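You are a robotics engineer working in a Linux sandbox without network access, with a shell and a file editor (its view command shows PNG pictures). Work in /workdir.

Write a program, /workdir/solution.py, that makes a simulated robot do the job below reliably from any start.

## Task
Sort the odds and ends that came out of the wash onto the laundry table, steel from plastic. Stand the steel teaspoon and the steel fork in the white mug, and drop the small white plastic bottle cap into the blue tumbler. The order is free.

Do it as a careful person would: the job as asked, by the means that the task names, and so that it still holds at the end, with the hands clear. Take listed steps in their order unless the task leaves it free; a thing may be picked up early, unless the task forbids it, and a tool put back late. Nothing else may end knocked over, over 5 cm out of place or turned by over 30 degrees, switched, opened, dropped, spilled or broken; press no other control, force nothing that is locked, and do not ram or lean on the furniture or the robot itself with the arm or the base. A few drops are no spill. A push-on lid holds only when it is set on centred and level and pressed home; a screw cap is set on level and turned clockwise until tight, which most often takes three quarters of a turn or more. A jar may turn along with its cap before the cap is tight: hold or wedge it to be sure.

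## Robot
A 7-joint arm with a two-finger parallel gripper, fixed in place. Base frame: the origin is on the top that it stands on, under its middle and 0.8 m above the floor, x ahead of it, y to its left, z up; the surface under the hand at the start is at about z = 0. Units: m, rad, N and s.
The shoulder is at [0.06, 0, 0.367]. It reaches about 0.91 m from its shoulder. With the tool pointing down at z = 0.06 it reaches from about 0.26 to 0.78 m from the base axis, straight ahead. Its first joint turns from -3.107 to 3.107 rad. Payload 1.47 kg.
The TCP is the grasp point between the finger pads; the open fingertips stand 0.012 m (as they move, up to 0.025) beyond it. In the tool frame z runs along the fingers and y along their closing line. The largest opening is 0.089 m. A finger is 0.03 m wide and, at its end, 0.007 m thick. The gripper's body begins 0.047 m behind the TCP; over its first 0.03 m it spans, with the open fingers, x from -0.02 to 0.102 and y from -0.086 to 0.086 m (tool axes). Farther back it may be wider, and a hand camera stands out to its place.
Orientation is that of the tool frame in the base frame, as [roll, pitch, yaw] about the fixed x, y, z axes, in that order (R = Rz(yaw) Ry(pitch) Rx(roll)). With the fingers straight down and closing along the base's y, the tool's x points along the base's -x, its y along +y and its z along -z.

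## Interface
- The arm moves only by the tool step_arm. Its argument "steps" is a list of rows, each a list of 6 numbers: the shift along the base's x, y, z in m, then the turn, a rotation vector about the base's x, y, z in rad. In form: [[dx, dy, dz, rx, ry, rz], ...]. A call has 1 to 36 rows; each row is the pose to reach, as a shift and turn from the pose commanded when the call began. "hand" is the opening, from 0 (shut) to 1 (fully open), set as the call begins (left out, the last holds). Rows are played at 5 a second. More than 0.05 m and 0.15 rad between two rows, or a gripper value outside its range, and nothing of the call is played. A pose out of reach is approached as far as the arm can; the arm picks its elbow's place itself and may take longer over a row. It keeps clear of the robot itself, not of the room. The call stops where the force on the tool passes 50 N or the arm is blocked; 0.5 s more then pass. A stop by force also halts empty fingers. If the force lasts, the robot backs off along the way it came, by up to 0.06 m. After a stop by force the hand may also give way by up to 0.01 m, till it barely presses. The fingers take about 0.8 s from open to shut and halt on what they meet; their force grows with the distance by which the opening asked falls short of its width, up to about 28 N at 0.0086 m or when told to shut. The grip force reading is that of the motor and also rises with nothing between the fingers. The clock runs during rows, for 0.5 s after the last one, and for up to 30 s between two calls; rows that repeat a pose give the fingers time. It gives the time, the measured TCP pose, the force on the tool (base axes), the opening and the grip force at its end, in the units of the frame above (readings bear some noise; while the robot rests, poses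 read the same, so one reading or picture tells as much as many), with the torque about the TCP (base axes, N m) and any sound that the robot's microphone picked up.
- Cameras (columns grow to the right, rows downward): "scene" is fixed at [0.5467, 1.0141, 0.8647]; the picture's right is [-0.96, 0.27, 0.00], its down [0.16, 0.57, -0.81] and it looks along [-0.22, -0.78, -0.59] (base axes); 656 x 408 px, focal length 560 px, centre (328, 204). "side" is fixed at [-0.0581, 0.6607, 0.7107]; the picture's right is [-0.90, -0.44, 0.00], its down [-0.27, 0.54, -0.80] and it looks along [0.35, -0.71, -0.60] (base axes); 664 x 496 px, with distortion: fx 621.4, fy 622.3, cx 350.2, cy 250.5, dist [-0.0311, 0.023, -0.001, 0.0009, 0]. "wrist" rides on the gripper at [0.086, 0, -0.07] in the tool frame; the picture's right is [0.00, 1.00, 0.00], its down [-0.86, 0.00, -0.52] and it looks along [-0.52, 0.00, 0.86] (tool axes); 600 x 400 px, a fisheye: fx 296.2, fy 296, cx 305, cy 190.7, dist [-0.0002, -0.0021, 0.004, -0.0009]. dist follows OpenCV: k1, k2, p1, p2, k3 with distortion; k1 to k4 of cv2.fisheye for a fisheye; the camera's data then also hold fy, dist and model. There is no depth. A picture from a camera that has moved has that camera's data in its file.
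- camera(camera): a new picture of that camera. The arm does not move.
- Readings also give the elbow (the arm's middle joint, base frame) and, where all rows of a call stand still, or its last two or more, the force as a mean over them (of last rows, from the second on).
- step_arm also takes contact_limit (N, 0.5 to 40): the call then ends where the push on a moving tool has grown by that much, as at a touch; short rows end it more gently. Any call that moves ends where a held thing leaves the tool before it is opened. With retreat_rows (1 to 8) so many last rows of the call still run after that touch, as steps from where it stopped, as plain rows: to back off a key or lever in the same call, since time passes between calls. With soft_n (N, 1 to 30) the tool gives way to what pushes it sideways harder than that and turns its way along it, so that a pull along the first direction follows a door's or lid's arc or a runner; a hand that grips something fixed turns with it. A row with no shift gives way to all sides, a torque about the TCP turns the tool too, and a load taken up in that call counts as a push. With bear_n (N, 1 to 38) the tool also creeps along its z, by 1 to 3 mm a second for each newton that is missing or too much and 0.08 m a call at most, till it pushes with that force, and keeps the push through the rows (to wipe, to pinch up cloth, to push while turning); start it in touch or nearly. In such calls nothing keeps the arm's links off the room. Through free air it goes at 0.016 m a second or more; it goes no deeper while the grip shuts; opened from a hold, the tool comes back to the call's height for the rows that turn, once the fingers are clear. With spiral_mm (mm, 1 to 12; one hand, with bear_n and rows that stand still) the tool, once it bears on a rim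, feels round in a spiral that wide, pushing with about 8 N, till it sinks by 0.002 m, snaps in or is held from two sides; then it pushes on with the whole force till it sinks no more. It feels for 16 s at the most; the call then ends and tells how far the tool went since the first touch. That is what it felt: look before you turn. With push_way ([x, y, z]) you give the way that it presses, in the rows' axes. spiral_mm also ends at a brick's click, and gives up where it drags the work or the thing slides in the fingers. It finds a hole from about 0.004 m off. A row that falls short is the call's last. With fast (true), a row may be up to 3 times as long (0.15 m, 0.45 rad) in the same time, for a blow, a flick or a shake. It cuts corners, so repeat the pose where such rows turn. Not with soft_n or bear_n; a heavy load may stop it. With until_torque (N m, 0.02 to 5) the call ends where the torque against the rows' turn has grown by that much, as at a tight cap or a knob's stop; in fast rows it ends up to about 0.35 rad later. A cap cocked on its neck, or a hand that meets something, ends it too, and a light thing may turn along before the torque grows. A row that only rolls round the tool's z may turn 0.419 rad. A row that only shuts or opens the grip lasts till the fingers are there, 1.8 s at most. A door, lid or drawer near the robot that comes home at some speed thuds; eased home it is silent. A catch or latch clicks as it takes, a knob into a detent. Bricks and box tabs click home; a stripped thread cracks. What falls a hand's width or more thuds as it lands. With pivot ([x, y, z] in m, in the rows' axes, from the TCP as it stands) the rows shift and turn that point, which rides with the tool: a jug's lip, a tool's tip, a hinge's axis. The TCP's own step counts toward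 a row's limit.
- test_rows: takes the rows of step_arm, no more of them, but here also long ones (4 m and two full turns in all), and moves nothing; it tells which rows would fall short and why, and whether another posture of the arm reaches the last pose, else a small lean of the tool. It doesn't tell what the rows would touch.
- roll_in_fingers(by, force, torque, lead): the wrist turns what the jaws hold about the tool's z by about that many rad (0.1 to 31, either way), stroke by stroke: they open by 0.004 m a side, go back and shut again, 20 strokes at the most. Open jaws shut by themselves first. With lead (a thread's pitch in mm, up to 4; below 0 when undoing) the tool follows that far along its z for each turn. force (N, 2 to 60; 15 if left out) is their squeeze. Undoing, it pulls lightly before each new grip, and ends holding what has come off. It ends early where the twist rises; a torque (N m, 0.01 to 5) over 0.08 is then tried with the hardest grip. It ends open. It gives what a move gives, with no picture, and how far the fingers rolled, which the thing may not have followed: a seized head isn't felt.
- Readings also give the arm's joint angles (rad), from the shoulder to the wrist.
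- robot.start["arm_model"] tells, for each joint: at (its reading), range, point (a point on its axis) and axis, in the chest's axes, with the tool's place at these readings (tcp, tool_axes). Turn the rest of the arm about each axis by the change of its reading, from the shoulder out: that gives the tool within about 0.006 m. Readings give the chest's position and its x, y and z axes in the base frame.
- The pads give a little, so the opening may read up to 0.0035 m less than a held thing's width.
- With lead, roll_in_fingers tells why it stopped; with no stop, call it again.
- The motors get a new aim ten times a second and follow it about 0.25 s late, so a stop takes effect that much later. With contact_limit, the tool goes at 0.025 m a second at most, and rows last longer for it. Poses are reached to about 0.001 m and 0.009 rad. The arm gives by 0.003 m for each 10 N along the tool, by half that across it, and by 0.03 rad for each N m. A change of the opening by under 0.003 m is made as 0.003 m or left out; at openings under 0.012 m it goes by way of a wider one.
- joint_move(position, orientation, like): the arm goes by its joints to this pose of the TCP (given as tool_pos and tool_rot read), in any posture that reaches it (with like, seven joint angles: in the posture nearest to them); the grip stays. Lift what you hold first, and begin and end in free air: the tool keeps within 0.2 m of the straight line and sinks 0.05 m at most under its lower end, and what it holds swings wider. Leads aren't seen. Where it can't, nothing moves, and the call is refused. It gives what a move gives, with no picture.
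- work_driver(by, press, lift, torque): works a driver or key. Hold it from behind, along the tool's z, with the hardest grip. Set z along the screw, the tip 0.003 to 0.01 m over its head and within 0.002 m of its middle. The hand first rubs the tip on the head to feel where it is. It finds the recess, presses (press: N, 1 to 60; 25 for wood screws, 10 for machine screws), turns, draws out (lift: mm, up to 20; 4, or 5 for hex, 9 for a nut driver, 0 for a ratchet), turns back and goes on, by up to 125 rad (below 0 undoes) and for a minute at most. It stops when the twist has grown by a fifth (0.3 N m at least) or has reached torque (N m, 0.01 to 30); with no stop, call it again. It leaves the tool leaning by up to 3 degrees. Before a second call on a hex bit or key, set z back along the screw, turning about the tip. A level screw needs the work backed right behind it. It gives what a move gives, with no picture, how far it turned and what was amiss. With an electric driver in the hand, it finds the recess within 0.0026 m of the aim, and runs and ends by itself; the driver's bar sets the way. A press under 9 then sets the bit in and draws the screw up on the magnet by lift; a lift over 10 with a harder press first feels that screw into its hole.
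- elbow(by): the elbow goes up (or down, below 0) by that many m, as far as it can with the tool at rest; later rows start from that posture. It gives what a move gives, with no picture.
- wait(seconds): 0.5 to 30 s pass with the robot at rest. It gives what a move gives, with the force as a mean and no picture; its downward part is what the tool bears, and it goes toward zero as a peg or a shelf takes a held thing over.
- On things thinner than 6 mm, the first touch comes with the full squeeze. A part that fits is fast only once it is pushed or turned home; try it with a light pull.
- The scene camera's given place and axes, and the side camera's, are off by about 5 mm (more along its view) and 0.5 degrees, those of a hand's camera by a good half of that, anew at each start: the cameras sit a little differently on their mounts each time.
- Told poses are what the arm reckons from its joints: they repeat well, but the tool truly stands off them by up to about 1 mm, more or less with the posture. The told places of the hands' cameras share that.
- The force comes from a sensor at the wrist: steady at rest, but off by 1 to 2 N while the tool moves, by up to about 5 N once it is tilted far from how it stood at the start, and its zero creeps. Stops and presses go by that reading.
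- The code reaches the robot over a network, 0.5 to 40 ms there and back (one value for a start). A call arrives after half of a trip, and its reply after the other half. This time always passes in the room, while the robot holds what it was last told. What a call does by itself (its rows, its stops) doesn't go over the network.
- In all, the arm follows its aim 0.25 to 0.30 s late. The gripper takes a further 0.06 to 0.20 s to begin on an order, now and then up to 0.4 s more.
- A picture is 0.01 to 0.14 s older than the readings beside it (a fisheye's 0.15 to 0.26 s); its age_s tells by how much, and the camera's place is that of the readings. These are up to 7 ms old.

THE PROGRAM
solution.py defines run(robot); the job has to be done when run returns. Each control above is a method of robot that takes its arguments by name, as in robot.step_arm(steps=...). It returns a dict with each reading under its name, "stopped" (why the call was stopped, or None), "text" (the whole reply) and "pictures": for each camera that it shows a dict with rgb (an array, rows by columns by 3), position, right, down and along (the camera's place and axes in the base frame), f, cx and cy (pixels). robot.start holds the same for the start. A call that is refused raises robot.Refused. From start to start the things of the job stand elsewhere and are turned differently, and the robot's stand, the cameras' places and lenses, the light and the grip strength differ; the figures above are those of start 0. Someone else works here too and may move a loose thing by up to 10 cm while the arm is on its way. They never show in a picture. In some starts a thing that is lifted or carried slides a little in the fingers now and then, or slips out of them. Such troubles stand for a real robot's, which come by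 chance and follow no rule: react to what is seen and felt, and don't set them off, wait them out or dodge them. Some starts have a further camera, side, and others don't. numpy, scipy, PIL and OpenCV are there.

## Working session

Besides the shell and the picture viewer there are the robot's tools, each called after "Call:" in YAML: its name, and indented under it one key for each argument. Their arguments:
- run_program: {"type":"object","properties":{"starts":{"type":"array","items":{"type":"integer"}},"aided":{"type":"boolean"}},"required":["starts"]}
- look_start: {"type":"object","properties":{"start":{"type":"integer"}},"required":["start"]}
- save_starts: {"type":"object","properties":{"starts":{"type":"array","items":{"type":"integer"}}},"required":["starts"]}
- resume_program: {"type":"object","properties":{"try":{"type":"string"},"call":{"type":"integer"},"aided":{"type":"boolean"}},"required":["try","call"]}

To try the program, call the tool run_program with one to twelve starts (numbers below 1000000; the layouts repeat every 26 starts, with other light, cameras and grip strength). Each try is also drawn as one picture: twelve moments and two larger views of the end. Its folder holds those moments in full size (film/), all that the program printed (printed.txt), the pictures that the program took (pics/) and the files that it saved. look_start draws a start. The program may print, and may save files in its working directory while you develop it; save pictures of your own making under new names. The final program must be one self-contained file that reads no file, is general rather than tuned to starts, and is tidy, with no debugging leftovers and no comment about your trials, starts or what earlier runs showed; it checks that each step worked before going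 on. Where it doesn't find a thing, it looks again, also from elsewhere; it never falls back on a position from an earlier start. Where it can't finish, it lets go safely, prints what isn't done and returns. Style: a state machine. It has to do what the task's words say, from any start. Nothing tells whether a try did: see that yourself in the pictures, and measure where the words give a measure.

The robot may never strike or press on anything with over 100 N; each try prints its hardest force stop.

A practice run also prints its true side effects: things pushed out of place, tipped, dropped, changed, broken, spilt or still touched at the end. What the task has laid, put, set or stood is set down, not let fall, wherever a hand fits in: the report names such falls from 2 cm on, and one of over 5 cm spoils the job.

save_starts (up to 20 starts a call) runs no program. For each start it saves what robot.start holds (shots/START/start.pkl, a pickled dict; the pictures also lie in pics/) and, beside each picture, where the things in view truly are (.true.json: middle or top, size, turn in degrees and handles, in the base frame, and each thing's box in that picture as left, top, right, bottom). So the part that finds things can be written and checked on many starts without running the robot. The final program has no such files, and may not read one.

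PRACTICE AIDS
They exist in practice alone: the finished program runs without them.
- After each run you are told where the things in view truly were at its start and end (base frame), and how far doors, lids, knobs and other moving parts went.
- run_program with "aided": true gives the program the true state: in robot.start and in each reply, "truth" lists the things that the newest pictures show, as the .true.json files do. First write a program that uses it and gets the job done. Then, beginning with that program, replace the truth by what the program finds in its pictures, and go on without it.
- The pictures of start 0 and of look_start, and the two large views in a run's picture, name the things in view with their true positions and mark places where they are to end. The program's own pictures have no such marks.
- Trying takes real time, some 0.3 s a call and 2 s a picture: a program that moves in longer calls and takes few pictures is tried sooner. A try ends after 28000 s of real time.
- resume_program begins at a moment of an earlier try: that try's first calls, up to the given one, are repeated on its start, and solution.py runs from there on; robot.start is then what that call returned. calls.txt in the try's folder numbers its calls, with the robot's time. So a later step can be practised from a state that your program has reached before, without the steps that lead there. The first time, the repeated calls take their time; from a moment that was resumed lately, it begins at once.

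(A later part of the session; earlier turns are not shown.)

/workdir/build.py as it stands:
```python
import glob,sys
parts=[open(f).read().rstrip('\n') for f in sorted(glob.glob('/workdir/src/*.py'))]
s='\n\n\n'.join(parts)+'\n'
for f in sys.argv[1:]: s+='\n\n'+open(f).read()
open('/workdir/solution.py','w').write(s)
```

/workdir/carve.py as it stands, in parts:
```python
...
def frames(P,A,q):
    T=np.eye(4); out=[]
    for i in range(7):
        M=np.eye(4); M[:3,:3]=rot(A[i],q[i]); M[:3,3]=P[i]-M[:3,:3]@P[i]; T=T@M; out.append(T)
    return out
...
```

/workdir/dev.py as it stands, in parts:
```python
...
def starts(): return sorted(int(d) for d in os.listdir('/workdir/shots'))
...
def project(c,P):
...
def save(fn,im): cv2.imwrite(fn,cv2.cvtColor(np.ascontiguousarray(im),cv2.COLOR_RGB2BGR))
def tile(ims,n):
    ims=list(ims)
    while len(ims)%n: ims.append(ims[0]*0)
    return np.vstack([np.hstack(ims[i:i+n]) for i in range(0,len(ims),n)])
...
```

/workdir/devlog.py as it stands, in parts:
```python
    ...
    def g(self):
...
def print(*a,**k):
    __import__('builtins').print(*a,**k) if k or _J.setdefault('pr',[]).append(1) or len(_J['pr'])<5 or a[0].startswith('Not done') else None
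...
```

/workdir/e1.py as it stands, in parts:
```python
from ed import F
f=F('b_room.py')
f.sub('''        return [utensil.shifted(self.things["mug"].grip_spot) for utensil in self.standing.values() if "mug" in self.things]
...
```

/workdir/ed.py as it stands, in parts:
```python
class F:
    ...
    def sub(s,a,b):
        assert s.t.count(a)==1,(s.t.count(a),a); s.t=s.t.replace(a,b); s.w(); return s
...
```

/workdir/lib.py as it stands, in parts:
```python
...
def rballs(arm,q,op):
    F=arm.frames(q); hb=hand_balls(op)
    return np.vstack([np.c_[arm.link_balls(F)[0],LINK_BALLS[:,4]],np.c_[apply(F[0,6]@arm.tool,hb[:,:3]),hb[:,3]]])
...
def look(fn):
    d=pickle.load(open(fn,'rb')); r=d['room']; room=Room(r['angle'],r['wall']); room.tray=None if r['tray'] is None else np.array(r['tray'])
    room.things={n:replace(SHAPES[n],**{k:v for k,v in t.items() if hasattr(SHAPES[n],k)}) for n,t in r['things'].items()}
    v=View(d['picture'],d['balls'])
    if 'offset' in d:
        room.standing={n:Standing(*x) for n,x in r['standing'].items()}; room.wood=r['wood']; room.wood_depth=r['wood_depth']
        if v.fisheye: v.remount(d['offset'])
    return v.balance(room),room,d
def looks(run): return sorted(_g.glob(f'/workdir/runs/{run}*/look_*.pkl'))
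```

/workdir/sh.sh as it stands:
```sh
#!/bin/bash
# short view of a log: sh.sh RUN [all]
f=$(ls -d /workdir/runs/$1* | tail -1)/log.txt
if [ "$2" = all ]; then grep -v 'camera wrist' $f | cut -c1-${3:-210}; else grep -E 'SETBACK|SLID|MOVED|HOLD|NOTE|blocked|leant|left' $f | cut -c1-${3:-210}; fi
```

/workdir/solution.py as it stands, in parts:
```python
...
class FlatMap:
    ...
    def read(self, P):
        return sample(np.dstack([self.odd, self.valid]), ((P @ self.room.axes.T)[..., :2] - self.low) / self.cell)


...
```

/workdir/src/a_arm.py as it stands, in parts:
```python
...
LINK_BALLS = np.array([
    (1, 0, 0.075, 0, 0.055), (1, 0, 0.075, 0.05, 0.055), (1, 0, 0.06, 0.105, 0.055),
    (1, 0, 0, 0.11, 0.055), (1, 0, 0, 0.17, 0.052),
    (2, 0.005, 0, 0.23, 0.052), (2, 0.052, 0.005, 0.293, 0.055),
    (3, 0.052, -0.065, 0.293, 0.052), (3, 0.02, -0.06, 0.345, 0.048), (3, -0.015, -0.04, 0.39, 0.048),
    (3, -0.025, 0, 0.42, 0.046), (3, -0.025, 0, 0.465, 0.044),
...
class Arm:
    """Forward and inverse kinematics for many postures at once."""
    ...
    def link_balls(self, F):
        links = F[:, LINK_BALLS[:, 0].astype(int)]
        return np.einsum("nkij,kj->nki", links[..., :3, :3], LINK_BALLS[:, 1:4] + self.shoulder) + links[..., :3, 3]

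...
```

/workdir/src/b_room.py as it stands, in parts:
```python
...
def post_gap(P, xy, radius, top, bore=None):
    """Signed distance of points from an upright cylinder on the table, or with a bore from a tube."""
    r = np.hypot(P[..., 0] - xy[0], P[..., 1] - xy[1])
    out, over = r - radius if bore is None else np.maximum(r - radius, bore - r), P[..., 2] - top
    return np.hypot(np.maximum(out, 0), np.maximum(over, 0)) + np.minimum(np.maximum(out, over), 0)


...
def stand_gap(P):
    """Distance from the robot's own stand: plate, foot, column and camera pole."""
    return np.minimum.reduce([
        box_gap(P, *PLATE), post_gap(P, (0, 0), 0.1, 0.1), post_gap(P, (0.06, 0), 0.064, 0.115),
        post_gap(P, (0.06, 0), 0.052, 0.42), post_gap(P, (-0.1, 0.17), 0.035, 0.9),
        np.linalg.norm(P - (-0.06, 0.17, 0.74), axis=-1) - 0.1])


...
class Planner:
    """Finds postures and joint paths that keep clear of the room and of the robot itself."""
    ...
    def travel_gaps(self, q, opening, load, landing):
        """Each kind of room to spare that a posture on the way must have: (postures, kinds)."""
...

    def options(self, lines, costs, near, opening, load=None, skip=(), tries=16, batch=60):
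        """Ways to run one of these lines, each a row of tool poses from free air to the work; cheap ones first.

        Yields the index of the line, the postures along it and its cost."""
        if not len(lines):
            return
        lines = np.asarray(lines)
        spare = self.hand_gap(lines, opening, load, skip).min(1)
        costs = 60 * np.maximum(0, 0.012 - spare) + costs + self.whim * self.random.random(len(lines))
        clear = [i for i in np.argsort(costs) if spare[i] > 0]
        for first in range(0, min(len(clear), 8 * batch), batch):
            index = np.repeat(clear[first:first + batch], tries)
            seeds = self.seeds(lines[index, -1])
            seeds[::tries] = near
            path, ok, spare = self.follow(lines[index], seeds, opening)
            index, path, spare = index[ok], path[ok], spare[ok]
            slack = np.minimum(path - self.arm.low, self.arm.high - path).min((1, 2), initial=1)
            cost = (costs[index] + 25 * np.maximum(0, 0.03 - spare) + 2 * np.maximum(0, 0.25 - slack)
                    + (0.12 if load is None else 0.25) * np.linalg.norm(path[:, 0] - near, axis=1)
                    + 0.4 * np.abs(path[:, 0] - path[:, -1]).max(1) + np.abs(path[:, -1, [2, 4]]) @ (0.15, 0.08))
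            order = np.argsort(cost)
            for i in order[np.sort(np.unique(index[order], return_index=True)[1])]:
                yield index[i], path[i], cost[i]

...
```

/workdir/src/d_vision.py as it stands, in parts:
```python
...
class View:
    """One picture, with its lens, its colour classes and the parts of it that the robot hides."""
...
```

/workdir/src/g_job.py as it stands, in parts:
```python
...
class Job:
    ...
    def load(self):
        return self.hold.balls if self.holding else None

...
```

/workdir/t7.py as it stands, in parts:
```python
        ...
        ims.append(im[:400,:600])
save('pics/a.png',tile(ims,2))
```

```bash
cd /workdir; cat > e.py <<'E'
from ed import F
f=F('b_room.py')
f.sub("skip=(), tries=16, batch=60):","skip=(), batch=60):")
f.sub("""        for first in range(0, min(len(clear), 8 * batch), batch):
            index = np.repeat(clear[first:first + batch], tries)
""","""        for first in range(0, min(len(clear), 8 * batch), batch):
            tries = np.clip(16 * batch // len(clear), 16, 160)
            index = np.repeat(clear[first:first + batch], tries)
""")
E
cat ed.py; python e.py; grep -n "tries" src/b_room.py; (time OMP_NUM_THREADS=1 python t16.py f) 2>&1 | cut -c1-200
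```

```text
class F:
    def __init__(s,p): s.p='/workdir/src/'+p; s.t=open(s.p).read()
    def sub(s,a,b):
        assert s.t.count(a)==1,(s.t.count(a),a); s.t=s.t.replace(a,b); s.w(); return s
    def cut(s,a,b,new):
        assert s.t.count(a)==1,(s.t.count(a),a)
        i=s.t.index(a); j=s.t.index(b,i+1) if b else len(s.t); s.t=s.t[:i]+new+s.t[j:]; s.w(); return s
    def w(s): open(s.p,'w').write(s.t)
173:            tries = np.clip(16 * batch // len(clear), 16, 160)
174:            index = np.repeat(clear[first:first + batch], tries)
176:            seeds[::tries] = near
 0 f: skim(0B 16cm -60) | f 0As  way   45 lean 28 c=0.7 dq=1.8 skim(-30B 14cm 30) | t 0As  way   45 lean 20 c=2.3 dq=2.2 [16s]
 1 f: skim(30A 10cm 30) | f 0As  way  -44 lean 10 c=1.2 dq=2.7 skim(0A 9cm -0) | t 0As  way  -14 lean 10 c=2.4 dq=2.6 [14s]
 2 f: | f 0Bs  way  -45 lean 28 c=1.1 dq=2.5 skim(0B 3cm 60) | t 0Bs  way  -75 lean 10 c=2.6 dq=4.2 [8s]
 3 f: | f 0A   way  -30 lean 20 c=1.1 dq=2.6 skim(0B 2cm -120) | t 0As  way  -60 lean 10 c=2.3 dq=3.0 [14s]
 4 f: skim(30B 15cm 0) | f 0As  way   45 lean 10 c=1.1 dq=2.2 skim(-30B 12cm 0) | t 0As  way   45 lean 20 c=2.3 dq=2.3 [14s]
 5 f: | f 0As  way   45 lean 20 c=1.2 dq=2.2 skim(15B 15cm 0) | t 0Bs  way   75 lean 10 c=2.3 dq=2.7 [11s]
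 6 f: | f 0As  way    0 lean 20 c=1.1 dq=2.7 skim(0A 22cm 30) | t 0Bs  way  -60 lean 10 c=2.3 dq=2.7 [11s]
 7 f: skim(-15B 11cm 90) | f 0As  way   45 lean 20 c=0.7 dq=1.7 skim(-30B 24cm -90) | t 0As  way  -15 lean 10 c=2.3 dq=2.5 [14s]
 8 f: skim(0B 6cm -30) | f 0Bs  way  -15 lean 28 c=1.0 dq=2.4 skim(30A 1cm -60) | t 0As  way  -46 lean 10 c=2.2 dq=2.8 [15s]
 9 f: | f 0Bs  way   60 lean 20 c=0.9 dq=1.8 skim(30A 8cm -30) | t 0As  way   60 lean 20 c=2.4 dq=2.3 [10s]
10 f: | f 0Bs  way    0 lean 20 c=0.9 dq=2.0 skim(-15B 12cm -30) | t 0As  way  -30 lean 10 c=2.3 dq=3.1 [9s]
11 f: skim(30A 9cm -30) | f 0As  way  -45 lean 28 c=0.9 dq=2.7 skim(-15B 17cm -30) | t 0As  way  -75 lean 10 c=2.4 dq=3.4 [13s]
12 f: | f 0Bs  way  -61 lean 28 c=1.0 dq=2.7 shift | t 0Bs  way  -61 lean 20 c=2.9 dq=4.3 [10s]
13 f: | f 0As  way   45 lean 28 c=0.8 dq=2.0 skim(-15B 16cm 30) | t 0As  way   15 lean 10 c=2.4 dq=2.8 [10s]
14 f: skim(15A 27cm 0) | f 0Bs  way  120 lean 28 c=0.9 dq=1.6 | t 0Bs  way   90 lean 10 c=2.4 dq=2.5 [10s]
15 f: | f 0As  way   45 lean 28 c=0.8 dq=2.2 skim(-45A 15cm 0) | t 0As  way   45 lean 20 c=2.3 dq=2.2 [9s]
16 f: skim(-15B 10cm 0) | f 0Bs  way  -30 lean 28 c=1.0 dq=2.9 skim(30A 8cm 30) | t 0As  way  -60 lean 10 c=2.3 dq=2.9 [14s]
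17 f: | f 0As  way   45 lean 10 c=1.1 dq=2.2 skim(0B 10cm -30) | t 0As  way   45 lean 20 c=2.2 dq=2.1 [10s]
18 f: skim(-30B 13cm 60) | f 0Bs  way   15 lean 10 c=1.2 dq=1.8 | t 0As  way  -15 lean 10 c=2.3 dq=2.5 [9s]
19 f: | f 0As  way   46 lean 20 c=0.8 dq=2.2 skim(0A 11cm 30) | t 0As  way   46 lean 20 c=2.2 dq=2.1 [10s]
20 f: | f 0As  way  -60 lean 20 c=0.9 dq=2.4 skim(-15B 11cm 60) | t 0As  way  -30 lean 10 c=2.4 dq=3.4 [9s]
21 f: skim(0B 14cm -90) | f 0As  way   60 lean 20 c=0.8 dq=2.0 skim(0B 19cm 60) | t 0As  way   60 lean 20 c=2.4 dq=2.9 [14s]
22 f: skim(0A 2cm -30) | f 0As  way   45 lean 28 c=0.8 dq=1.7 skim(0A 12cm -60) | t 0As  way   75 lean 10 c=2.5 dq=3.1 [14s]
23 f: skim(0B 13cm 30) | f 0As  way   29 lean 10 c=1.1 dq=2.1 skim(-15B 11cm -30) | t 0As  way   -1 lean 10 c=2.4 dq=3.0 [15s]
24 f: skim(30A 11cm 30) | f 0As  way  -45 lean 28 c=0.9 dq=2.4 skim(-15A 26cm 90) | t 0As  way  -75 lean 10 c=2.3 dq=2.8 [12s]
25 f: skim(-15A 10cm -60) | f 0As  way  -46 lean 28 c=0.9 dq=2.8 skim(30A 18cm 0) | t 0As  way  -76 lean 10 c=2.2 dq=2.9 [16s]

real	2m48.534s
user	5m19.399s
sys	0m3.684s
```

```bash
cd /workdir; python build.py devlog.py; python -c "import ast;ast.parse(open('solution.py').read())"
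```

```text
(no output)
```

Call:
run_program:
  starts: [2019,2020,2023,2026]
  aided: true

```text
start 2019: the program ran to its end; ended at 286 s after 184 calls; force stops 0; side effects: none; picture: runs/046_start2019/film.png
truly, at the start (base frame, m): teaspoon middle [0.115, -0.273, 0.002], turned -142.0 degrees; fork middle [0.001, -0.209, 0.002], turned 43.0 degrees; bottle cap middle [-0.218, -0.376, 0.008], turned 87.0 degrees; plastic tumbler middle [0.223, -0.203, 0.053], turned -148.0 degrees; laundry window casement middle [-0.329, -0.447, 0.692], turned to 0.0 degrees (shut 0.0, open 70.0); enamel mug middle [-0.011, -0.549, 0.043], turned -81.0 degrees
truly, at the end (base frame, m): teaspoon middle [-0.008, -0.528, 0.066], turned 20.0 degrees; fork middle [-0.009, -0.56, 0.077], turned 100.0 degrees; plastic tumbler middle [0.222, -0.202, 0.053], turned -148.0 degrees; enamel mug middle [-0.011, -0.549, 0.043], turned -80.0 degrees
truly, parts that move: laundry window casement turns from 0 (shut) to 70 (open) degrees: 0 at the start, 0 to 0 on the way, 0 at the end; peg jaw turns from 0 (shut) to 18 (open) degrees: -0 at the start, -0 to -0 on the way, -0 at the end; peg jaw turns from 0 (shut) to 18 (open) degrees: -0 at the start, -0 to -0 on the way, -0 at the end; peg jaw turns from 0 (shut) to 18 (open) degrees: -0 at the start, -0 to -0 on the way, -0 at the end; peg jaw turns from 0 (shut) to 18 (open) degrees: -0 at the start, -0 to -0 on the way, -0 at the end; peg jaw turns from 0 (shut) to 18 (open) degrees: -0 at the start, -0 to -0 on the way, -0 at the end; peg jaw turns from 0 (shut) to 18 (open) degrees: -0 at the start, -0 to -0 on the way, -0 at the end; peg jaw turns from 0 (shut) to 18 (open) degrees: -0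 at the start, -0 to -0 on the way, -0 at the end
The cap is in the tumbler.
The fork is in the mug.
The teaspoon is in the mug.

start 2020: the program ran to its end; ended at 1129 s after 82 calls; force stops 0; side effects: none; picture: runs/046_start2020/film.png
truly, at the start (base frame, m): teaspoon middle [0.359, 0.111, 0.002], turned 68.0 degrees; mug top [0.491, -0.076, 0.004], turned -121.0 degrees; fork middle [0.239, 0.035, 0.002], turned -13.0 degrees; bottle cap middle [0.342, -0.076, 0.008], turned 96.0 degrees; plastic tumbler middle [0.227, 0.326, 0.053], turned -170.0 degrees; clothes peg middle [0.229, -0.223, 0.009], turned -131.0 degrees; peg jaw middle [0.222, -0.217, 0.009], turned to -0.0 degrees (shut 0.0, open 18.0); peg jaw middle [0.207, -0.201, 0.009], turned to -0.0 degrees (shut 0.0, open 18.0); clothes peg middle [0.244, -0.239, 0.009], turned 49.0 degrees; clothes peg middle [0.2, -0.195, 0.009], turned 48.0 degrees; peg jaw middle [0.251, -0.245, 0.009], turned to -0.0 degrees (shut 0.0, open 18.0); peg jaw middle [0.185, -0.179, 0.009], turned to -0.0 degrees (shut 0.0, open 18.0); clothes peg middle [0.266, -0.26, 0.009], turned 42.0 degrees; clothes peg middle [0.178, -0.173, 0.009], turned 48.0 degrees; peg jaw middle [0.272, -0.267, 0.009], turned to -0.0 degrees (shut 0.0, open 18.0); clothes peg middle [0.163, -0.157, 0.009], turned -132.0 degrees
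truly, at the end (base frame, m): teaspoon middle [0.359, 0.111, 0.002], turned 68.0 degrees; mug top [0.491, -0.076, 0.004], turned -121.0 degrees; fork middle [0.239, 0.035, 0.002], turned -13.0 degrees; bottle cap middle [0.342, -0.076, 0.008], turned 96.0 degrees; plastic tumbler middle [0.227, 0.326, 0.053], turned -170.0 degrees; clothes peg middle [0.229, -0.223, 0.009], turned -131.0 degrees; peg jaw middle [0.222, -0.217, 0.009], turned to -0.0 degrees (shut 0.0, open 18.0); peg jaw middle [0.207, -0.201, 0.009], turned to -0.0 degrees (shut 0.0, open 18.0); clothes peg middle [0.2, -0.195, 0.009], turned 48.0 degrees; clothes peg middle [0.244, -0.239, 0.009], turned 49.0 degrees; peg jaw middle [0.251, -0.245, 0.009], turned to -0.0 degrees (shut 0.0, open 18.0); peg jaw middle [0.185, -0.179, 0.009], turned to -0.0 degrees (shut 0.0, open 18.0); clothes peg middle [0.266, -0.26, 0.009], turned 42.0 degrees; clothes peg middle [0.178, -0.173, 0.009], turned 48.0 degrees; peg jaw middle [0.272, -0.267, 0.009], turned to -0.0 degrees (shut 0.0, open 18.0); clothes peg middle [0.163, -0.157, 0.009], turned -132.0 degrees
truly, parts that move: peg jaw turns from 0 (shut) to 18 (open) degrees: -0 at the start, -0 to -0 on the way, -0 at the end; peg jaw turns from 0 (shut) to 18 (open) degrees: -0 at the start, -0 to -0 on the way, -0 at the end; peg jaw turns from 0 (shut) to 18 (open) degrees: -0 at the start, -0 to -0 on the way, -0 at the end; peg jaw turns from 0 (shut) to 18 (open) degrees: -0 at the start, -0 to -0 on the way, -0 at the end; peg jaw turns from 0 (shut) to 18 (open) degrees: -0 at the start, -0 to -0 on the way, -0 at the end
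table, start: the arm did not arrive: out of reach
cap, aim: the tumbler is not where it was
cap, aim: the tumbler is not where it was
cap, aim: the tumbler is not where it was
Not done: the cap was not seen to be in the tumbler.
Not done: the fork was not seen to be in the mug.
Not done: the teaspoon was not seen to be in the mug.

start 2023: the program ran to its end; ended at 377 s after 226 calls; force stops 0; side effects: none; picture: runs/046_start2023/film.png
truly, at the start (base frame, m): teaspoon middle [0.349, 0.098, 0.002], turned 4.0 degrees; mug top [0.366, 0.45, 0.004], turned 100.0 degrees; fork middle [0.227, 0.292, 0.002], turned -19.0 degrees; bottle cap middle [0.226, 0.114, 0.008], turned 165.0 degrees; plastic tumbler middle [0.19, 0.386, 0.053], turned -134.0 degrees; enamel mug middle [0.363, 0.465, 0.043], turned 100.0 degrees; laundry window casement middle [0.549, 0.084, 0.692], turned to 0.0 degrees (shut 0.0, open 70.0)
truly, at the end (base frame, m): teaspoon middle [0.358, 0.447, 0.068], turned 165.0 degrees; mug top [0.367, 0.45, 0.004], turned 102.0 degrees; fork middle [0.382, 0.472, 0.078], turned -118.0 degrees; bottle cap middle [0.188, 0.388, 0.012], turned -146.0 degrees; plastic tumbler middle [0.19, 0.387, 0.053], turned -134.0 degrees; enamel mug middle [0.364, 0.465, 0.043], turned 102.0 degrees; peg jaw middle [0.257, -0.046, 0.009], turned to -0.0 degrees (shut 0.0, open 18.0); clothes peg middle [0.248, -0.046, 0.009], turned 93.0 degrees; clothes peg middle [0.227, -0.046, 0.009], turned -87.0 degrees; peg jaw middle [0.218, -0.046, 0.009], turned to -0.0 degrees (shut 0.0, open 18.0); clothes peg middle [0.279, -0.046, 0.009], turned 93.0 degrees; peg jaw middle [0.288, -0.046, 0.009], turned to -0.0 degrees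 (shut 0.0, open 18.0); peg jaw middle [0.311, -0.046, 0.009], turned to -0.0 degrees (shut 0.0, open 18.0); clothes peg middle [0.32, -0.046, 0.009], turned -86.0 degrees; clothes peg middle [0.341, -0.046, 0.009], turned 94.0 degrees; peg jaw middle [0.35, -0.045, 0.009], turned to -0.0 degrees (shut 0.0, open 18.0)
truly, parts that move: laundry window casement turns from 0 (shut) to 70 (open) degrees: 0 at the start, 0 to 0 on the way, 0 at the end; peg jaw turns from 0 (shut) to 18 (open) degrees: -0 at the start, -0 to -0 on the way, -0 at the end; peg jaw turns from 0 (shut) to 18 (open) degrees: -0 at the start, -0 to -0 on the way, -0 at the end; peg jaw turns from 0 (shut) to 18 (open) degrees: -0 at the start, -0 to -0 on the way, -0 at the end; peg jaw turns from 0 (shut) to 18 (open) degrees: -0 at the start, -0 to -0 on the way, -0 at the end; peg jaw turns from 0 (shut) to 18 (open) degrees: -0 at the start, -0 to -0 on the way, -0 at the end; peg jaw turns from 0 (shut) to 18 (open) degrees: -0 at the start, -0 to -0 on the way, -0 at the end; peg jaw turns from 0 (shut) to 18 (open) degrees: -0 at the start, -0 to -0 on the way, -0 at the end
cap, grasp: the jaws shut to 0.0281 m, not to 0.0340 m
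The cap is in the tumbler.
The fork is in the mug.
The teaspoon is in the mug.

start 2026: the program ran to its end; ended at 457 s after 278 calls; force stops 0; side effects: none; picture: runs/046_start2026/film.png
truly, at the start (base frame, m): teaspoon middle [0.237, -0.114, 0.002], turned 85.0 degrees; fork middle [0.18, 0.102, 0.002], turned 145.0 degrees; bottle cap middle [0.402, -0.154, 0.008], turned 58.0 degrees; plastic tumbler middle [0.229, 0.268, 0.053], turned 160.0 degrees; enamel mug middle [0.374, -0.036, 0.043], turned -24.0 degrees; clothes peg middle [0.194, -0.259, 0.009], turned -131.0 degrees; peg jaw middle [0.187, -0.253, 0.009], turned to -0.0 degrees (shut 0.0, open 18.0); peg jaw middle [0.171, -0.236, 0.009], turned to -0.0 degrees (shut 0.0, open 18.0); clothes peg middle [0.165, -0.23, 0.009], turned 48.0 degrees; clothes peg middle [0.208, -0.274, 0.009], turned 49.0 degrees; peg jaw middle [0.215, -0.28, 0.009], turned to -0.0 degrees (shut 0.0, open 18.0); peg jaw middle [0.15, -0.214, 0.009], turned to -0.0 degrees (shut 0.0, open 18.0); clothes peg middle [0.143, -0.208, 0.009], turned 48.0 degrees; clothes peg middle [0.231, -0.296, 0.009], turned 42.0 degrees; peg jaw middle [0.237, -0.302, 0.009], turned to -0.0 degrees (shut 0.0, open 18.0); clothes peg middle [0.128, -0.193, 0.009], turned -132.0 degrees
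truly, at the end (base frame, m): teaspoon middle [0.361, -0.03, 0.063], turned 45.0 degrees; mug top [0.36, -0.03, 0.004], turned -24.0 degrees; fork middle [0.358, -0.057, 0.078], turned 92.0 degrees; plastic tumbler middle [0.229, 0.268, 0.053], turned 160.0 degrees; enamel mug middle [0.374, -0.036, 0.043], turned -24.0 degrees
truly, parts that move: peg jaw turns from 0 (shut) to 18 (open) degrees: -0 at the start, -0 to -0 on the way, -0 at the end; peg jaw turns from 0 (shut) to 18 (open) degrees: -0 at the start, -0 to -0 on the way, -0 at the end; peg jaw turns from 0 (shut) to 18 (open) degrees: -0 at the start, -0 to -0 on the way, -0 at the end; peg jaw turns from 0 (shut) to 18 (open) degrees: -0 at the start, -0 to -0 on the way, -0 at the end; peg jaw turns from 0 (shut) to 18 (open) degrees: -0 at the start, -0 to -0 on the way, -0 at the end; peg jaw turns from 0 (shut) to 18 (open) degrees: -0 at the start, -0 to -0 on the way, -0 at the end; peg jaw turns from 0 (shut) to 18 (open) degrees: -0 at the start, -0 to -0 on the way, -0 at the end; peg jaw turns from 0 (shut) to 18 (open) degrees: -0 at the start, -0 to -0 on the way, -0 at the end
cap, carry: the arm did not arrive: the held thing left the tool; the commanded pose is now the measured one
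teaspoon, shift: it slipped out of the fingers
teaspoon, seat: the hand did not arrive: stopped in row 24: the held thing left the tool; the commanded pose is now the measured one
The cap is in the tumbler.
```

```bash
cd /workdir; ./sh.sh 046_start2020 all 220 | head -70
```

```text
STATE start None [-0s]
   OBS *tumb 0.79 e=30 d=4.0 | *mug 0.85 e=7 [ 0.4903 -0.0736] | *cap 0.94 e=5 d=2.9 | *fork 0.78 e=6 d=3.4 dy=0 | *teas 0.91 e=8 d=2.5 dy=-1 7.2s [0. 0. 0. 0. 0. 0.] wall 0.446 -44.5 tray 0.060 0.174
   OBS tumb 0.79 e=30 d=4.0 | mug 0.85 e=7 [ 0.4903 -0.0736] | cap 0.94 e=5 d=2.9 | fork 0.78 e=6 d=3.4 dy=0 | teas 0.91 e=8 d=2.5 dy=-1 0.1s [0. 0. 0. 0. 0. 0.] wall 0.446 -44.5 tray 0.060 0.174
   OBS tumb 0.79 e=30 d=4.0 | mug 0.85 e=7 [ 0.4903 -0.0736] | cap 0.94 e=5 d=2.9 | fork 0.78 e=6 d=3.4 dy=0 | teas 0.91 e=8 d=2.5 dy=-1 0.1s [0. 0. 0. 0. 0. 0.] wall 0.446 -44.5 tray 0.060 0.174
   REFUSED joint_move q [-0.859 -0.726  0.117  2.583  0.082  1.283  2.347] -> [-0.4264 -0.7642  0.1697  2.5858 -0.0401  1.2275  2.0863] [ 0.3292 -0.093   0.3654]
   REFUSED joint_move q [-0.859 -0.726  0.117  2.583  0.082  1.283  2.347] -> [-0.6427 -0.7451  0.1434  2.5844  0.021   1.2553  2.2167] [ 0.3009 -0.1392  0.3572]
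  1 joint_move  cl= t=5.7 p=[ 0.2847 -0.1593  0.3541] f=[ 0.8 -0.1  0.7] m=[0.01 0.11 0.  ] w=0.0887 g=0.1 dq=0.01  
   REFUSED joint_move q [-0.759 -0.735  0.138  2.581  0.058  1.271  2.274] -> [-0.6427 -0.7451  0.1434  2.5844  0.021   1.2553  2.2167] [ 0.3009 -0.1392  0.3572]
  2 step_arm  cl= t=7.7 p=[ 0.2978 -0.1432  0.3559] f=[ 0.3 -0.2  0.1] m=[ 0.03  0.04 -0.01] w=0.0887 g=0.1    out of reach, approached as far as the arm can: row 5 (row 5: the arm would meet the robot's body; short by 0
   REFUSED joint_move q [-0.967 -0.798  0.374  2.58   0.209  1.283  2.051] -> [-0.4264 -0.7642  0.1697  2.5858 -0.0401  1.2275  2.0863] [ 0.3292 -0.093   0.3654]
   REFUSED joint_move q [-0.967 -0.798  0.374  2.58   0.209  1.283  2.051] -> [-0.8589 -0.7912  0.3331  2.5812  0.1592  1.2719  2.0581] [ 0.3036 -0.1335  0.3586]
  3 step_arm  cl= t=8.6 p=[ 0.298  -0.141   0.3571] f=[ 0.4 -0.1 -0.1] m=[ 0.02  0.06 -0.01] w=0.0887 g=0.0    out of reach, approached as far as the arm can: row 1 (row 1: the arm would meet the robot's body; short by 0
   REFUSED joint_move q [-0.958 -0.805  0.377  2.581  0.208  1.283  2.044] -> [-0.7508 -0.7845  0.2923  2.5823  0.1094  1.2608  2.0651] [ 0.3098 -0.1238  0.3609]
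  4 step_arm  cl= t=9.6 p=[ 0.2993 -0.1394  0.3569] f=[ 0.4 -0.2 -0.2] m=[ 0.02  0.06 -0.01] w=0.0887 g=0.1    out of reach, approached as far as the arm can: row 2 (row 2: the arm would meet the robot's body; short by 0
SETBACK None start the arm did not arrive: out of reach
STATE recover None [25s]
STATE choose None [25s]
STATE search cap [25s]
STATE aim cap [25s]
   ROUTE plain None dq=2.2 1.9s
   ROUTE plain None dq=2.5 2.1s
   ROUTE plain None dq=2.8 2.6s
   ROUTE plain None dq=2.4 2.1s
   ROUTE plain None dq=2.4 1.8s
   ROUTE plain None dq=2.6 2.0s
   ROUTE plain None dq=1.9 1.8s
   ROUTE plain None dq=3.5 2.3s
   ROUTE plain None dq=2.4 2.1s
   ROUTE plain None dq=2.2 1.9s
   ROUTE plain None dq=2.7 2.7s
   ROUTE plain None dq=2.5 2.1s
   ROUTE plain None dq=2.4 2.0s
   ROUTE plain None dq=2.9 2.1s
   ROUTE plain None dq=2.8 2.2s
   ROUTE plain None dq=3.4 2.7s
   ROUTE plain None dq=2.3 1.9s
   ROUTE plain None dq=2.3 2.0s
   ROUTE plain None dq=2.3 1.9s
   ROUTE plain None dq=2.4 2.0s
   ROUTE plain None dq=2.3 2.0s
   ROUTE plain None dq=2.1 1.9s
   ROUTE plain None dq=2.6 2.2s
   ROUTE plain None dq=2.1 2.0s
   ROUTE plain None dq=2.3 2.0s
   ROUTE plain None dq=2.4 2.0s
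   ROUTE plain None dq=2.2 2.0s
   ROUTE plain None dq=2.1 2.2s
   ROUTE plain None dq=2.2 2.1s
   ROUTE plain None dq=2.4 2.3s
   ROUTE plain None dq=2.2 2.0s
   ROUTE plain None dq=2.6 2.3s
   ROUTE plain None dq=2.6 2.2s
   ROUTE plain None dq=3.0 2.4s
   ROUTE plain None dq=2.6 2.1s
   ROUTE plain None dq=2.3 2.0s
   ROUTE plain None dq=2.6 2.3s
   ROUTE plain None dq=2.5 2.1s
   ROUTE plain None dq=3.3 2.7s
   ROUTE plain None dq=2.1 1.9s
   ROUTE plain None dq=2.6 2.1s
   ROUTE plain None dq=2.6 2.2s
   ROUTE plain None dq=2.7 2.0s
   ROUTE plain None dq=2.5 2.1s
   ROUTE plain None dq=2.8 2.3s
   ROUTE plain None dq=2.5 2.0s
   ROUTE plain None dq=3.3 2.5s
   ROUTE plain None dq=2.1 2.0s
SETBACK cap aim the tumbler is not where it was
STATE recover cap [131s]
STATE choose cap [131s]
```

View /workdir/runs/046_start2020/film.png

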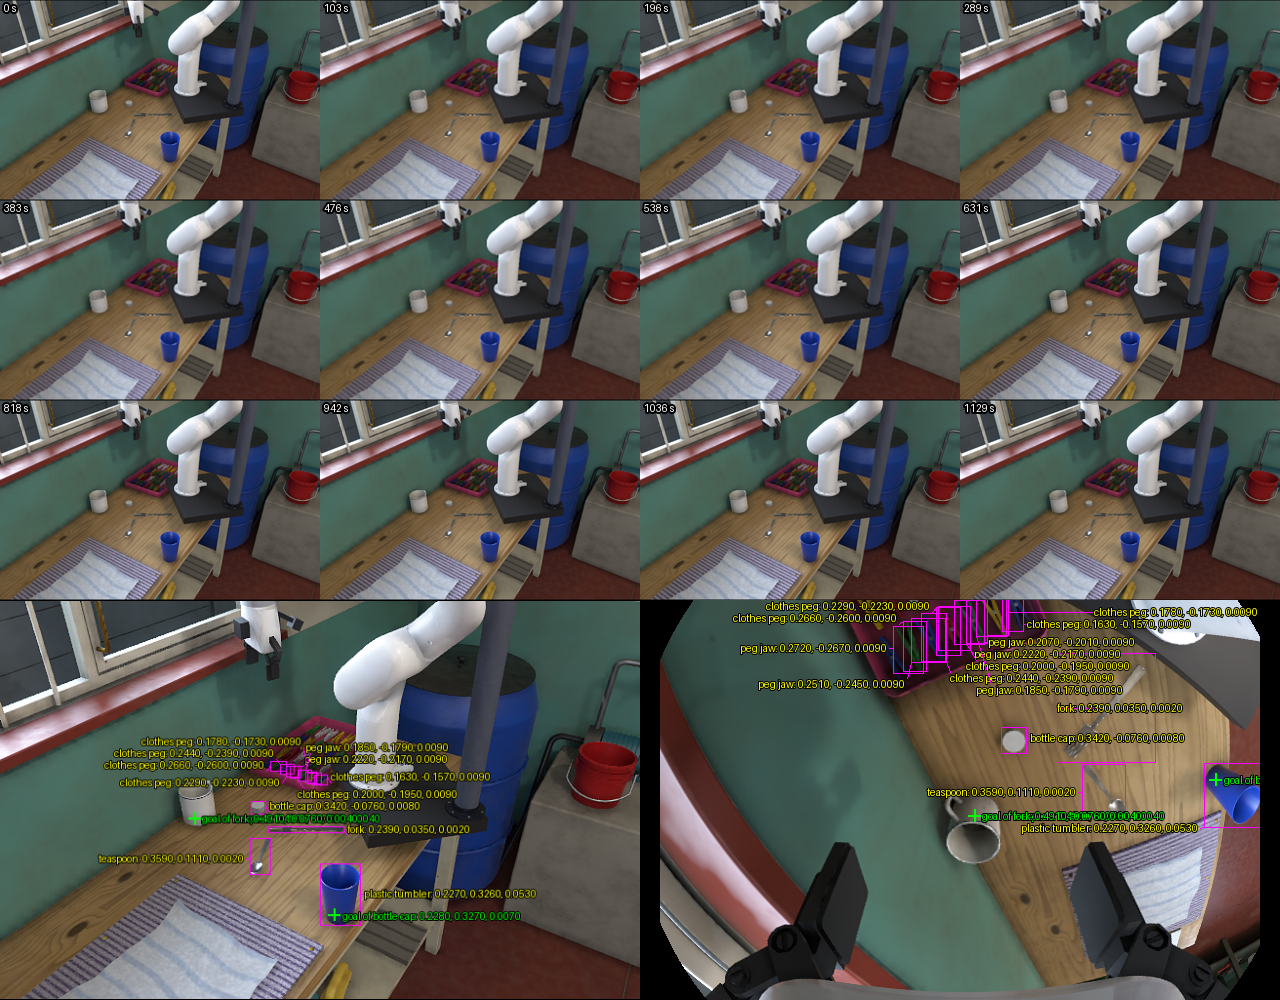

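```bash
cd /workdir; grep -m3 "would meet" runs/046_start2020/log.txt | cut -c200-600; grep -h -m6 -i "refus" runs/046_start2020/calls.txt | cut -c1-400; head -12 runs/046_start2020/calls.txt | cut -c1-300; cat > t43.py <<'E'
from lib import *
st,_=load(18); arm=Arm(st); print(st['joint angles'])
v,room,d=look(looks('046_start2020')[0]); P=Planner(arm,room)
for q in ([-0.859,-0.726,0.117,2.583,0.082,1.283,2.347],[-0.759,-0.735,0.138,2.581,0.058,1.271,2.274],[-0.6427,-0.7451,0.1434,2.5844,0.021,1.2553,2.2167],[-0.4264,-0.7642,0.1697,2.5858,-0.0401,1.2275,2.0863],[-0.967,-0.798,0.374,2.58,0.209,1.283,2.051],[-0.958,-0.805,0.377,2.581,0.208,1.283,2.044]):
    q=np.array(q); F=arm.frames(q); B=arm.link_balls(F)[0]; g=stand_gap(B)-LINK_BALLS[:,4]
    print(P.travel_gaps(q[None],0.089,None,None), 'stand', g[2:12].round(3), 'elbow',B[6:9].round(3).tolist())
E
OMP_NUM_THREADS=1 python t43.py
```

```text
ot's body; short by 0.005 m and 0.035 rad)
ot's body; short by 0.004 m and 0.035 rad)
ot's body; short by 0.008 m and 0.052 rad)
1 5.7 s joint_move
2 7.7 s step_arm
3 8.6 s step_arm
4 9.6 s step_arm
5 40.6 s wait
6 40.7 s camera
7 71.7 s wait
8 71.8 s camera
9 102.8 s wait
10 102.9 s camera
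11 133.9 s wait
12 133.9 s camera
[1.171, -0.688, -0.716, 2.374, -0.442, 1.346, -2.457]
[[-0.032  0.051  0.224  0.197]] stand [-0.008 -0.019  0.034 -0.002 -0.024 -0.002  0.018  0.041  0.065  0.112] elbow [[-0.034, 0.125, 0.62], [-0.082, 0.075, 0.626], [-0.035, 0.039, 0.642]]
[[-0.03   0.048  0.225  0.197]] stand [-0.007 -0.019  0.033 -0.004 -0.022  0.007  0.023  0.041  0.06   0.106] elbow [[-0.047, 0.118, 0.619], [-0.089, 0.063, 0.626], [-0.039, 0.032, 0.642]]
[[-0.024  0.046  0.226  0.197]] stand [-0.007 -0.019  0.035  0.    -0.016  0.021  0.031  0.042  0.055  0.1  ] elbow [[-0.062, 0.107, 0.617], [-0.097, 0.047, 0.625], [-0.043, 0.022, 0.641]]
[[-0.008  0.059  0.23   0.197]] stand [-0.007 -0.019  0.044  0.02  -0.     0.048  0.046  0.044  0.045  0.087] elbow [[-0.086, 0.081, 0.614], [-0.106, 0.015, 0.623], [-0.048, 0.004, 0.64]]
[[-0.028  0.047  0.225  0.197]] stand [-0.006 -0.019  0.028 -0.008 -0.014 -0.02  -0.004  0.022  0.056  0.101] elbow [[-0.021, 0.159, 0.605], [-0.064, 0.107, 0.624], [-0.014, 0.077, 0.641]]
[[-0.028  0.047  0.226  0.197]] stand [-0.006 -0.019  0.026 -0.01  -0.014 -0.02  -0.005  0.02   0.054  0.099] elbow [[-0.024, 0.16, 0.604], [-0.066, 0.108, 0.623], [-0.015, 0.078, 0.64]]
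```

```bash
cd /workdir; ./sh.sh 046_start2026 | cut -c1-200; echo; ./sh.sh 046_start2023 | cut -c1-200;  echo; ./sh.sh 046_start2019 | cut -c1-200
```

```text
   NOTE floor 0.37
  27 joint_move  cl= t=49.2 p=[0.3718 0.1845 0.1753] f=[ 0.1 -0.9  0.3] m=[ 0.12 -0.01  0.02] w=0.0276 g=0.0 dq=0.09 LEFT  off=[ 34.5  34.9 135.3] SLID heard: thud
SETBACK cap carry the arm did not arrive: the held thing left the tool; the commanded pose is now the measured one
   NOTE floor 0.36
  65 step_arm 0.6067415730337079 cl= t=97.7 p=[0.2309 0.268  0.1388] f=[-0.1 -0.1  0.2] m=[ 0.01 -0.01  0.  ] w=0.054 g=0.0    off=[ -1.1  -1.6 107.1] SLID heard: thud
   NOTE floor 1.20
   HOLD pitch 30A w=0.0170 shift=True spine=[ 0.0906  0.     -0.0212 -0.0696 -0.      0.0713]
   NOTE lies True
   HOLD pitch 0A w=0.0170 shift=False spine=[ 0.0341 -0.      0.0075 -0.1426  0.      0.0622]
   NOTE lies True
  139 step_arm 0.3707865168539326 cl= t=219.5 p=[ 0.3591 -0.0661  0.1473] f=[ 0.3 -0.5  0.2] m=[ 0.04  0.06 -0.03] w=0.0328 g=0.0    off=[-1.7  0.1  7.2] SLID
   NOTE standing fork 0.54 lean 36 true lean 39 z 0.078 d=[-0.4343  1.182   2.4497]
   NOTE standing fork 0.53 lean 37 true lean 39 z 0.078 d=[-0.1017  0.0439  1.6152]
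   HOLD pitch -15B w=0.0120 shift=True spine=[-0.0338  0.      0.0358  0.0918  0.      0.0022]
   NOTE lies True
  165 step_arm  cl=6 t=270.4 p=[0.2906 0.0579 0.0375] f=[ 0.1 -0.5 -0.2] m=[0.05 0.02 0.01] w=0.0 g=22.7  LEFT  off=[-1.7 -5.8 10.4] SLID
SETBACK teaspoon shift it slipped out of the fingers
   NOTE standing fork 0.52 lean 37 true lean 39 z 0.078 d=[-0.277  -0.2488  1.6152]
   HOLD pitch 15B w=0.0120 shift=True spine=[-0.0763 -0.      0.0063  0.0493  0.      0.04  ]
   NOTE lies True
   NOTE standing fork 0.54 lean 37 true lean 39 z 0.078 d=[-0.0283  0.5533  1.4138]
   HOLD pitch 0A w=0.0120 shift=False spine=[ 0.0274 -0.      0.0128 -0.0992  0.      0.0425]
   NOTE lies True
  221 step_arm  cl= t=371.2 p=[0.329  0.1343 0.0469] f=[-0.4  0.1  0.4] m=[-0.02 -0.09  0.  ] w=0.0 g=21.8  LEFT  off=[20.3 -2.2 41.6] SLID
SETBACK teaspoon seat the hand did not arrive: stopped in row 24: the held thing left the tool; the commanded pose is now the measured one
   NOTE standing fork 0.54 lean 37 true lean 39 z 0.078 d=[-0.2765  0.7543  1.6152]
   HOLD pitch 0A w=0.0120 shift=False spine=[ 0.0274  0.      0.0128 -0.0992  0.      0.0425]
   NOTE lies True
   MOVED fork [0.359, -0.056, 0.078] -> [0.351, -0.058, 0.08] 84.0 54
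   MOVED fork [0.351, -0.058, 0.08] -> [0.349, -0.06, 0.084] 88.0 58
   MOVED fork [0.349, -0.06, 0.084] -> [0.358, -0.057, 0.078] 92.0 52
  268 step_arm 0.3707865168539326 cl= t=443.8 p=[ 0.3705 -0.0113  0.1121] f=[-0.2 -0.8  0.4] m=[ 0.06 -0.01 -0.02] w=0.0328 g=0.2    off=[-1.  -1.2 10.9] SLID
   NOTE standing fork 0.44 lean 37 true lean 38 z 0.078 d=[-0.795  -0.3182  2.0158]
   NOTE standing spoon 0.26 lean 27 true lean 28 z 0.063 d=[ 0.3556 -0.4019  4.7721]

   NOTE floor 0.43
   MOVED cap [0.226, 0.114, 0.008] -> [0.204, 0.163, 0.008] 165.0 0
SETBACK cap grasp the jaws shut to 0.0281 m, not to 0.0340 m
   NOTE floor 0.52
  65 step_arm 0.6067415730337079 cl= t=104.3 p=[0.1895 0.383  0.149 ] f=[-0.2 -0.1  0.2] m=[ 0.02 -0.03  0.01] w=0.0544 g=0.1    off=[  0.1  -2.6 113.2] SLID heard: thud
   NOTE floor 1.77
   HOLD pitch 0B w=0.0170 shift=True spine=[-0.1085 -0.      0.0228  0.0765  0.      0.0228]
   NOTE lies True
   NOTE standing fork 0.08 lean 27 true lean 89 z 0.004 d=[ 44.7542 324.7571  84.6897]
   HOLD pitch 0B w=0.0170 shift=False spine=[-0.0341  0.      0.0075  0.1426  0.      0.0622]
   NOTE lies True
  139 step_arm 0.3707865168539326 cl= t=230.7 p=[0.3732 0.4649 0.1569] f=[-0.1 -0.2 -0.2] m=[ 0.05 -0.02  0.01] w=0.0332 g=0.0    off=[ 3.6 -2.3 21. ] SLID
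   NOTE standing fork 0.47 lean 38 true lean 39 z 0.077 d=[-0.2453  0.8338  1.7902]
   NOTE standing fork 0.51 lean 37 true lean 39 z 0.077 d=[-1.0475 -0.8105  2.6591]
   HOLD pitch 0B w=0.0120 shift=True spine=[-0.028   0.      0.0228  0.102   0.      0.0228]
   NOTE lies True
   NOTE standing fork 0.34 lean 38 true lean 39 z 0.077 d=[-2.0031  0.1943  1.7902]
   HOLD pitch 0A w=0.0120 shift=False spine=[ 0.0274 -0.      0.0128 -0.0992 -0.      0.0425]
   NOTE lies True
  214 step_arm 0.3707865168539326 cl= t=359.8 p=[0.3437 0.4522 0.1106] f=[-0.8 -0.7 -0.2] m=[ 0.09 -0.05  0.12] w=0.0328 g=0.1    off=[2.6 1.6 2.9] SLID
   NOTE standing fork 0.39 lean 35 true lean 38 z 0.078 d=[-1.2665  0.6912  4.0441]
   NOTE standing spoon 0.31 lean 13 true lean 10 z 0.068 d=[-3.4685  1.3385  1.2224]

   NOTE floor 0.39
  49 step_arm 0.6067415730337079 cl= t=70.2 p=[ 0.2354 -0.2053  0.1531] f=[0.  0.  0.2] m=[ 0.   -0.01  0.  ] w=0.0545 g=0.1    off=[-32.7  -0.9 112.6] SLID heard: thud
   NOTE floor 1.38
   HOLD pitch 0A w=0.0170 shift=False spine=[ 0.0352 -0.      0.011  -0.1449 -0.      0.0533]
   NOTE lies True
  96 step_arm 0.3707865168539326 cl= t=139.6 p=[-0.0122 -0.5204  0.1579] f=[ 0.5 -0.3 -0.7] m=[-0.06  0.   -0.11] w=0.0331 g=0.2    off=[-4.4 -3.1 35.7] SLID
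   NOTE standing fork 0.49 lean 36 true lean 40 z 0.077 d=[-0.0438  2.1974  3.4704]
   NOTE standing fork 0.49 lean 37 true lean 40 z 0.077 d=[-0.1287  2.2537  2.8608]
   HOLD pitch 0B w=0.0120 shift=True spine=[-0.07    0.      0.0228  0.06    0.      0.0228]
   NOTE lies True
   NOTE standing fork 0.49 lean 37 true lean 40 z 0.077 d=[0.248  2.1266 2.608 ]
   HOLD pitch 0B w=0.0120 shift=False spine=[-0.0274  0.      0.0128  0.0992 -0.      0.0425]
   NOTE lies True
   NOTE standing fork 0.50 lean 37 true lean 40 z 0.077 d=[-0.64    2.8118  2.6444]
   NOTE standing spoon 0.36 lean 20 true lean 19 z 0.066 d=[0.7816 0.2355 1.0186]
```

```bash
cd /workdir; cat > t44.py <<'E'
from lib import *
rows=[]
for s in starts():
    st,_=load(s); arm=Arm(st); q=np.array(st['joint angles']); F=arm.frames(q); B=arm.link_balls(F)[0]; L=LINK_BALLS[:,0]>=2
    pole=(post_gap(B,(-0.1,0.17),0.035,0.9)-LINK_BALLS[:,4])[L].min(); ball=(np.linalg.norm(B-(-0.06,0.17,0.74),axis=-1)-0.1-LINK_BALLS[:,4])[L].min()
    vis={n:View(p,rballs(arm,q,0.089)).project(np.array([-0.1,0.17,0.8])).round().tolist() for n,p in st['pictures'].items() if n!='wrist'}
    rows.append((min(pole,ball),s,round(pole,3),round(ball,3),q,vis))
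for r in sorted(rows,key=lambda r:r[0])[:22]: print(*r[1:])
print(len(rows))
print(sorted(((max(v[1] for v in r[5].values()),r[1],r[5]) for r in rows),key=lambda x:-x[0])[:4])
st,_=load(0); print(st.keys()); print(st['text'][:1500])
E
OMP_NUM_THREADS=1 python t44.py
```

```text
46 0.066 -0.025 [ 1.508 -0.23   0.108  2.115  0.026  1.255 -1.534] {'scene': [943.0, -514.0], 'side': [531.0, -145.0]}
30 0.004 -0.024 [-0.988 -0.686  0.077  2.606  0.052  1.22   2.196] {'scene': [648.0, -334.0], 'side': [685.0, 126.0]}
31 0.037 -0.022 [-1.639 -0.546  0.087  2.545  0.051  1.141  1.555] {'scene': [719.0, -464.0], 'side': [1006.0, -488.0]}
21 0.079 -0.02 [ 1.332 -0.195  0.176  2.011  0.035  1.325 -1.646] {'scene': [901.0, -510.0], 'side': [-44.0, -316.0]}
6 0.041 -0.01 [-1.196 -0.51   0.098  2.297  0.049  1.353  2.018] {'scene': [761.0, -429.0], 'side': [546.0, -290.0]}
1002 0.055 -0.009 [-1.59  -0.433  0.099  2.403  0.045  1.171  1.623] {'scene': [909.0, -398.0], 'side': [591.0, -475.0]}
5 0.064 -0.005 [-1.805 -0.4    0.091  2.196  0.035  1.342  1.41 ] {'scene': [536.0, -440.0], 'side': [-324.0, -369.0]}
20 0.071 -0.004 [ 1.569  0.202  0.119  1.665 -0.024  1.276 -1.45 ] {'scene': [585.0, -463.0], 'side': [553.0, 80.0]}
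49 0.067 -0.001 [-1.726 -0.363  0.073  2.115  0.028  1.386  1.478] {'scene': [576.0, -223.0], 'side': [691.0, -21.0]}
0 0.054 0.003 [-1.491 -0.86   0.817  2.251  0.581  1.562  2.253] {'scene': [594.0, -149.0], 'side': [913.0, -466.0]}
1008 0.101 0.004 [ 1.229 -0.283  0.127  2.143  0.037  1.278 -1.801] {'scene': [699.0, -522.0], 'side': [470.0, -117.0]}
1009 0.097 0.005 [ 1.358 -0.077  0.099  2.094  0.007  1.122 -1.688] {'scene': [596.0, -398.0], 'side': [86.0, -95.0]}
23 0.077 0.01 [-1.62  -0.323  0.087  2.103  0.028  1.363  1.597] {'scene': [554.0, -223.0], 'side': [490.0, -50.0]}
1004 0.066 0.011 [-1.084 -0.403  0.073  2.361  0.031  1.183  2.115] {'scene': [757.0, -425.0], 'side': [424.0, -307.0]}
1000 0.074 0.011 [-1.306 -0.375  0.099  2.318  0.038  1.197  1.915] {'scene': [512.0, -331.0], 'side': [-258.0, -566.0]}
9 0.073 0.011 [-1.23  -0.391  0.098  2.323  0.04   1.206  1.988] {'scene': [534.0, -212.0], 'side': [-394.0, -275.0]}
47 0.115 0.025 [ 1.206 -0.187  0.096  2.26   0.023  1.068 -1.854] {'scene': [650.0, -403.0], 'side': [621.0, -34.0]}
8 0.082 0.028 [-0.798 -0.307  0.244  2.07   0.075  1.37   2.56 ] {'scene': [667.0, -389.0], 'side': [818.0, -211.0]}
1007 0.101 0.037 [-1.332 -0.264  0.087  2.073  0.023  1.332  1.888] {'scene': [692.0, -350.0], 'side': [-273.0, -164.0]}
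3 0.119 0.039 [ 1.143  0.016  0.099  1.936 -0.002  1.19  -1.899] {'scene': [654.0, -299.0], 'side': [-145.0, -397.0]}
10 0.122 0.042 [ 1.056  0.058  0.115  1.784 -0.009  1.302 -1.969] {'scene': [-113.0, -412.0], 'side': [1314.0, -456.0]}
41 0.136 0.044 [ 0.871 -0.339  0.133  2.314  0.047  1.164 -2.166] {'scene': [743.0, -440.0], 'side': [726.0, -410.0]}
65
[(126.0, 30, {'scene': [648.0, -334.0], 'side': [685.0, 126.0]}), (101.0, 25, {'scene': [485.0, 101.0], 'side': [479.0, -182.0]}), (80.0, 20, {'scene': [585.0, -463.0], 'side': [553.0, 80.0]}), (34.0, 11, {'scene': [1000.0, -275.0], 'side': [560.0, 34.0]})]
dict_keys(['stopped', 'text', 'time', 'tool_pos', 'tool_rot', 'contact_force', 'moment', 'grip_width', 'grasp_force', 'joint angles', 'elbow', 'chest position', 'chest axes', 'pictures', 'arm_model'])
time: 0.0
tool_pos: [0.3794, -0.0978, 0.401]
tool_rot: [-3.138, -0.002, -3.14]
contact_force: [0.0, 0.0, 0.0]
moment: [0.0, 0.0, 0.0]
grip_width: 0.0888
grasp_force: 0.0
joint angles: [-1.491, -0.86, 0.817, 2.251, 0.581, 1.562, 2.253]
elbow: [0.0819, 0.201, 0.585]
chest position: [0.0, -0.0002, 0.3671]
chest axes: [[1.0, -0.0002, 0.0], [0.0002, 1.0, 0.0], [0.0, 0.0, 1.0]]
```

```bash
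cd /workdir; cat > t45.py <<'E'
from lib import *
ims=[]
for s,n in ((30,'side'),(25,'scene'),(20,'side'),(11,'side')):
    st,_=load(s); arm=Arm(st); v=View(st['pictures'][n],rballs(arm,st['joint angles'],0.089)); im=v.rgb.copy()
    for z in np.arange(0.5,1.01,0.1):
        p=v.project(np.array([-0.1,0.17,z])).round().astype(int); cv2.circle(im,tuple(p.tolist()),2,(255,255,0),-1); cv2.putText(im,f'{z:.1f}',(int(p[0])+4,int(p[1])),0,0.4,(255,255,0),1)
    c=np.array([-0.06,0.17,0.74]); p=v.project(c).round().astype(int); cv2.circle(im,tuple(p.tolist()),int(0.1*v.focal[0]/np.linalg.norm(c-v.position)),(255,0,0),1)
    ims.append(cv2.resize(im,(660,460)))
save('pics/a.png',tile(ims,2))
E
OMP_NUM_THREADS=1 python t45.py
```

```text
(no output)
```

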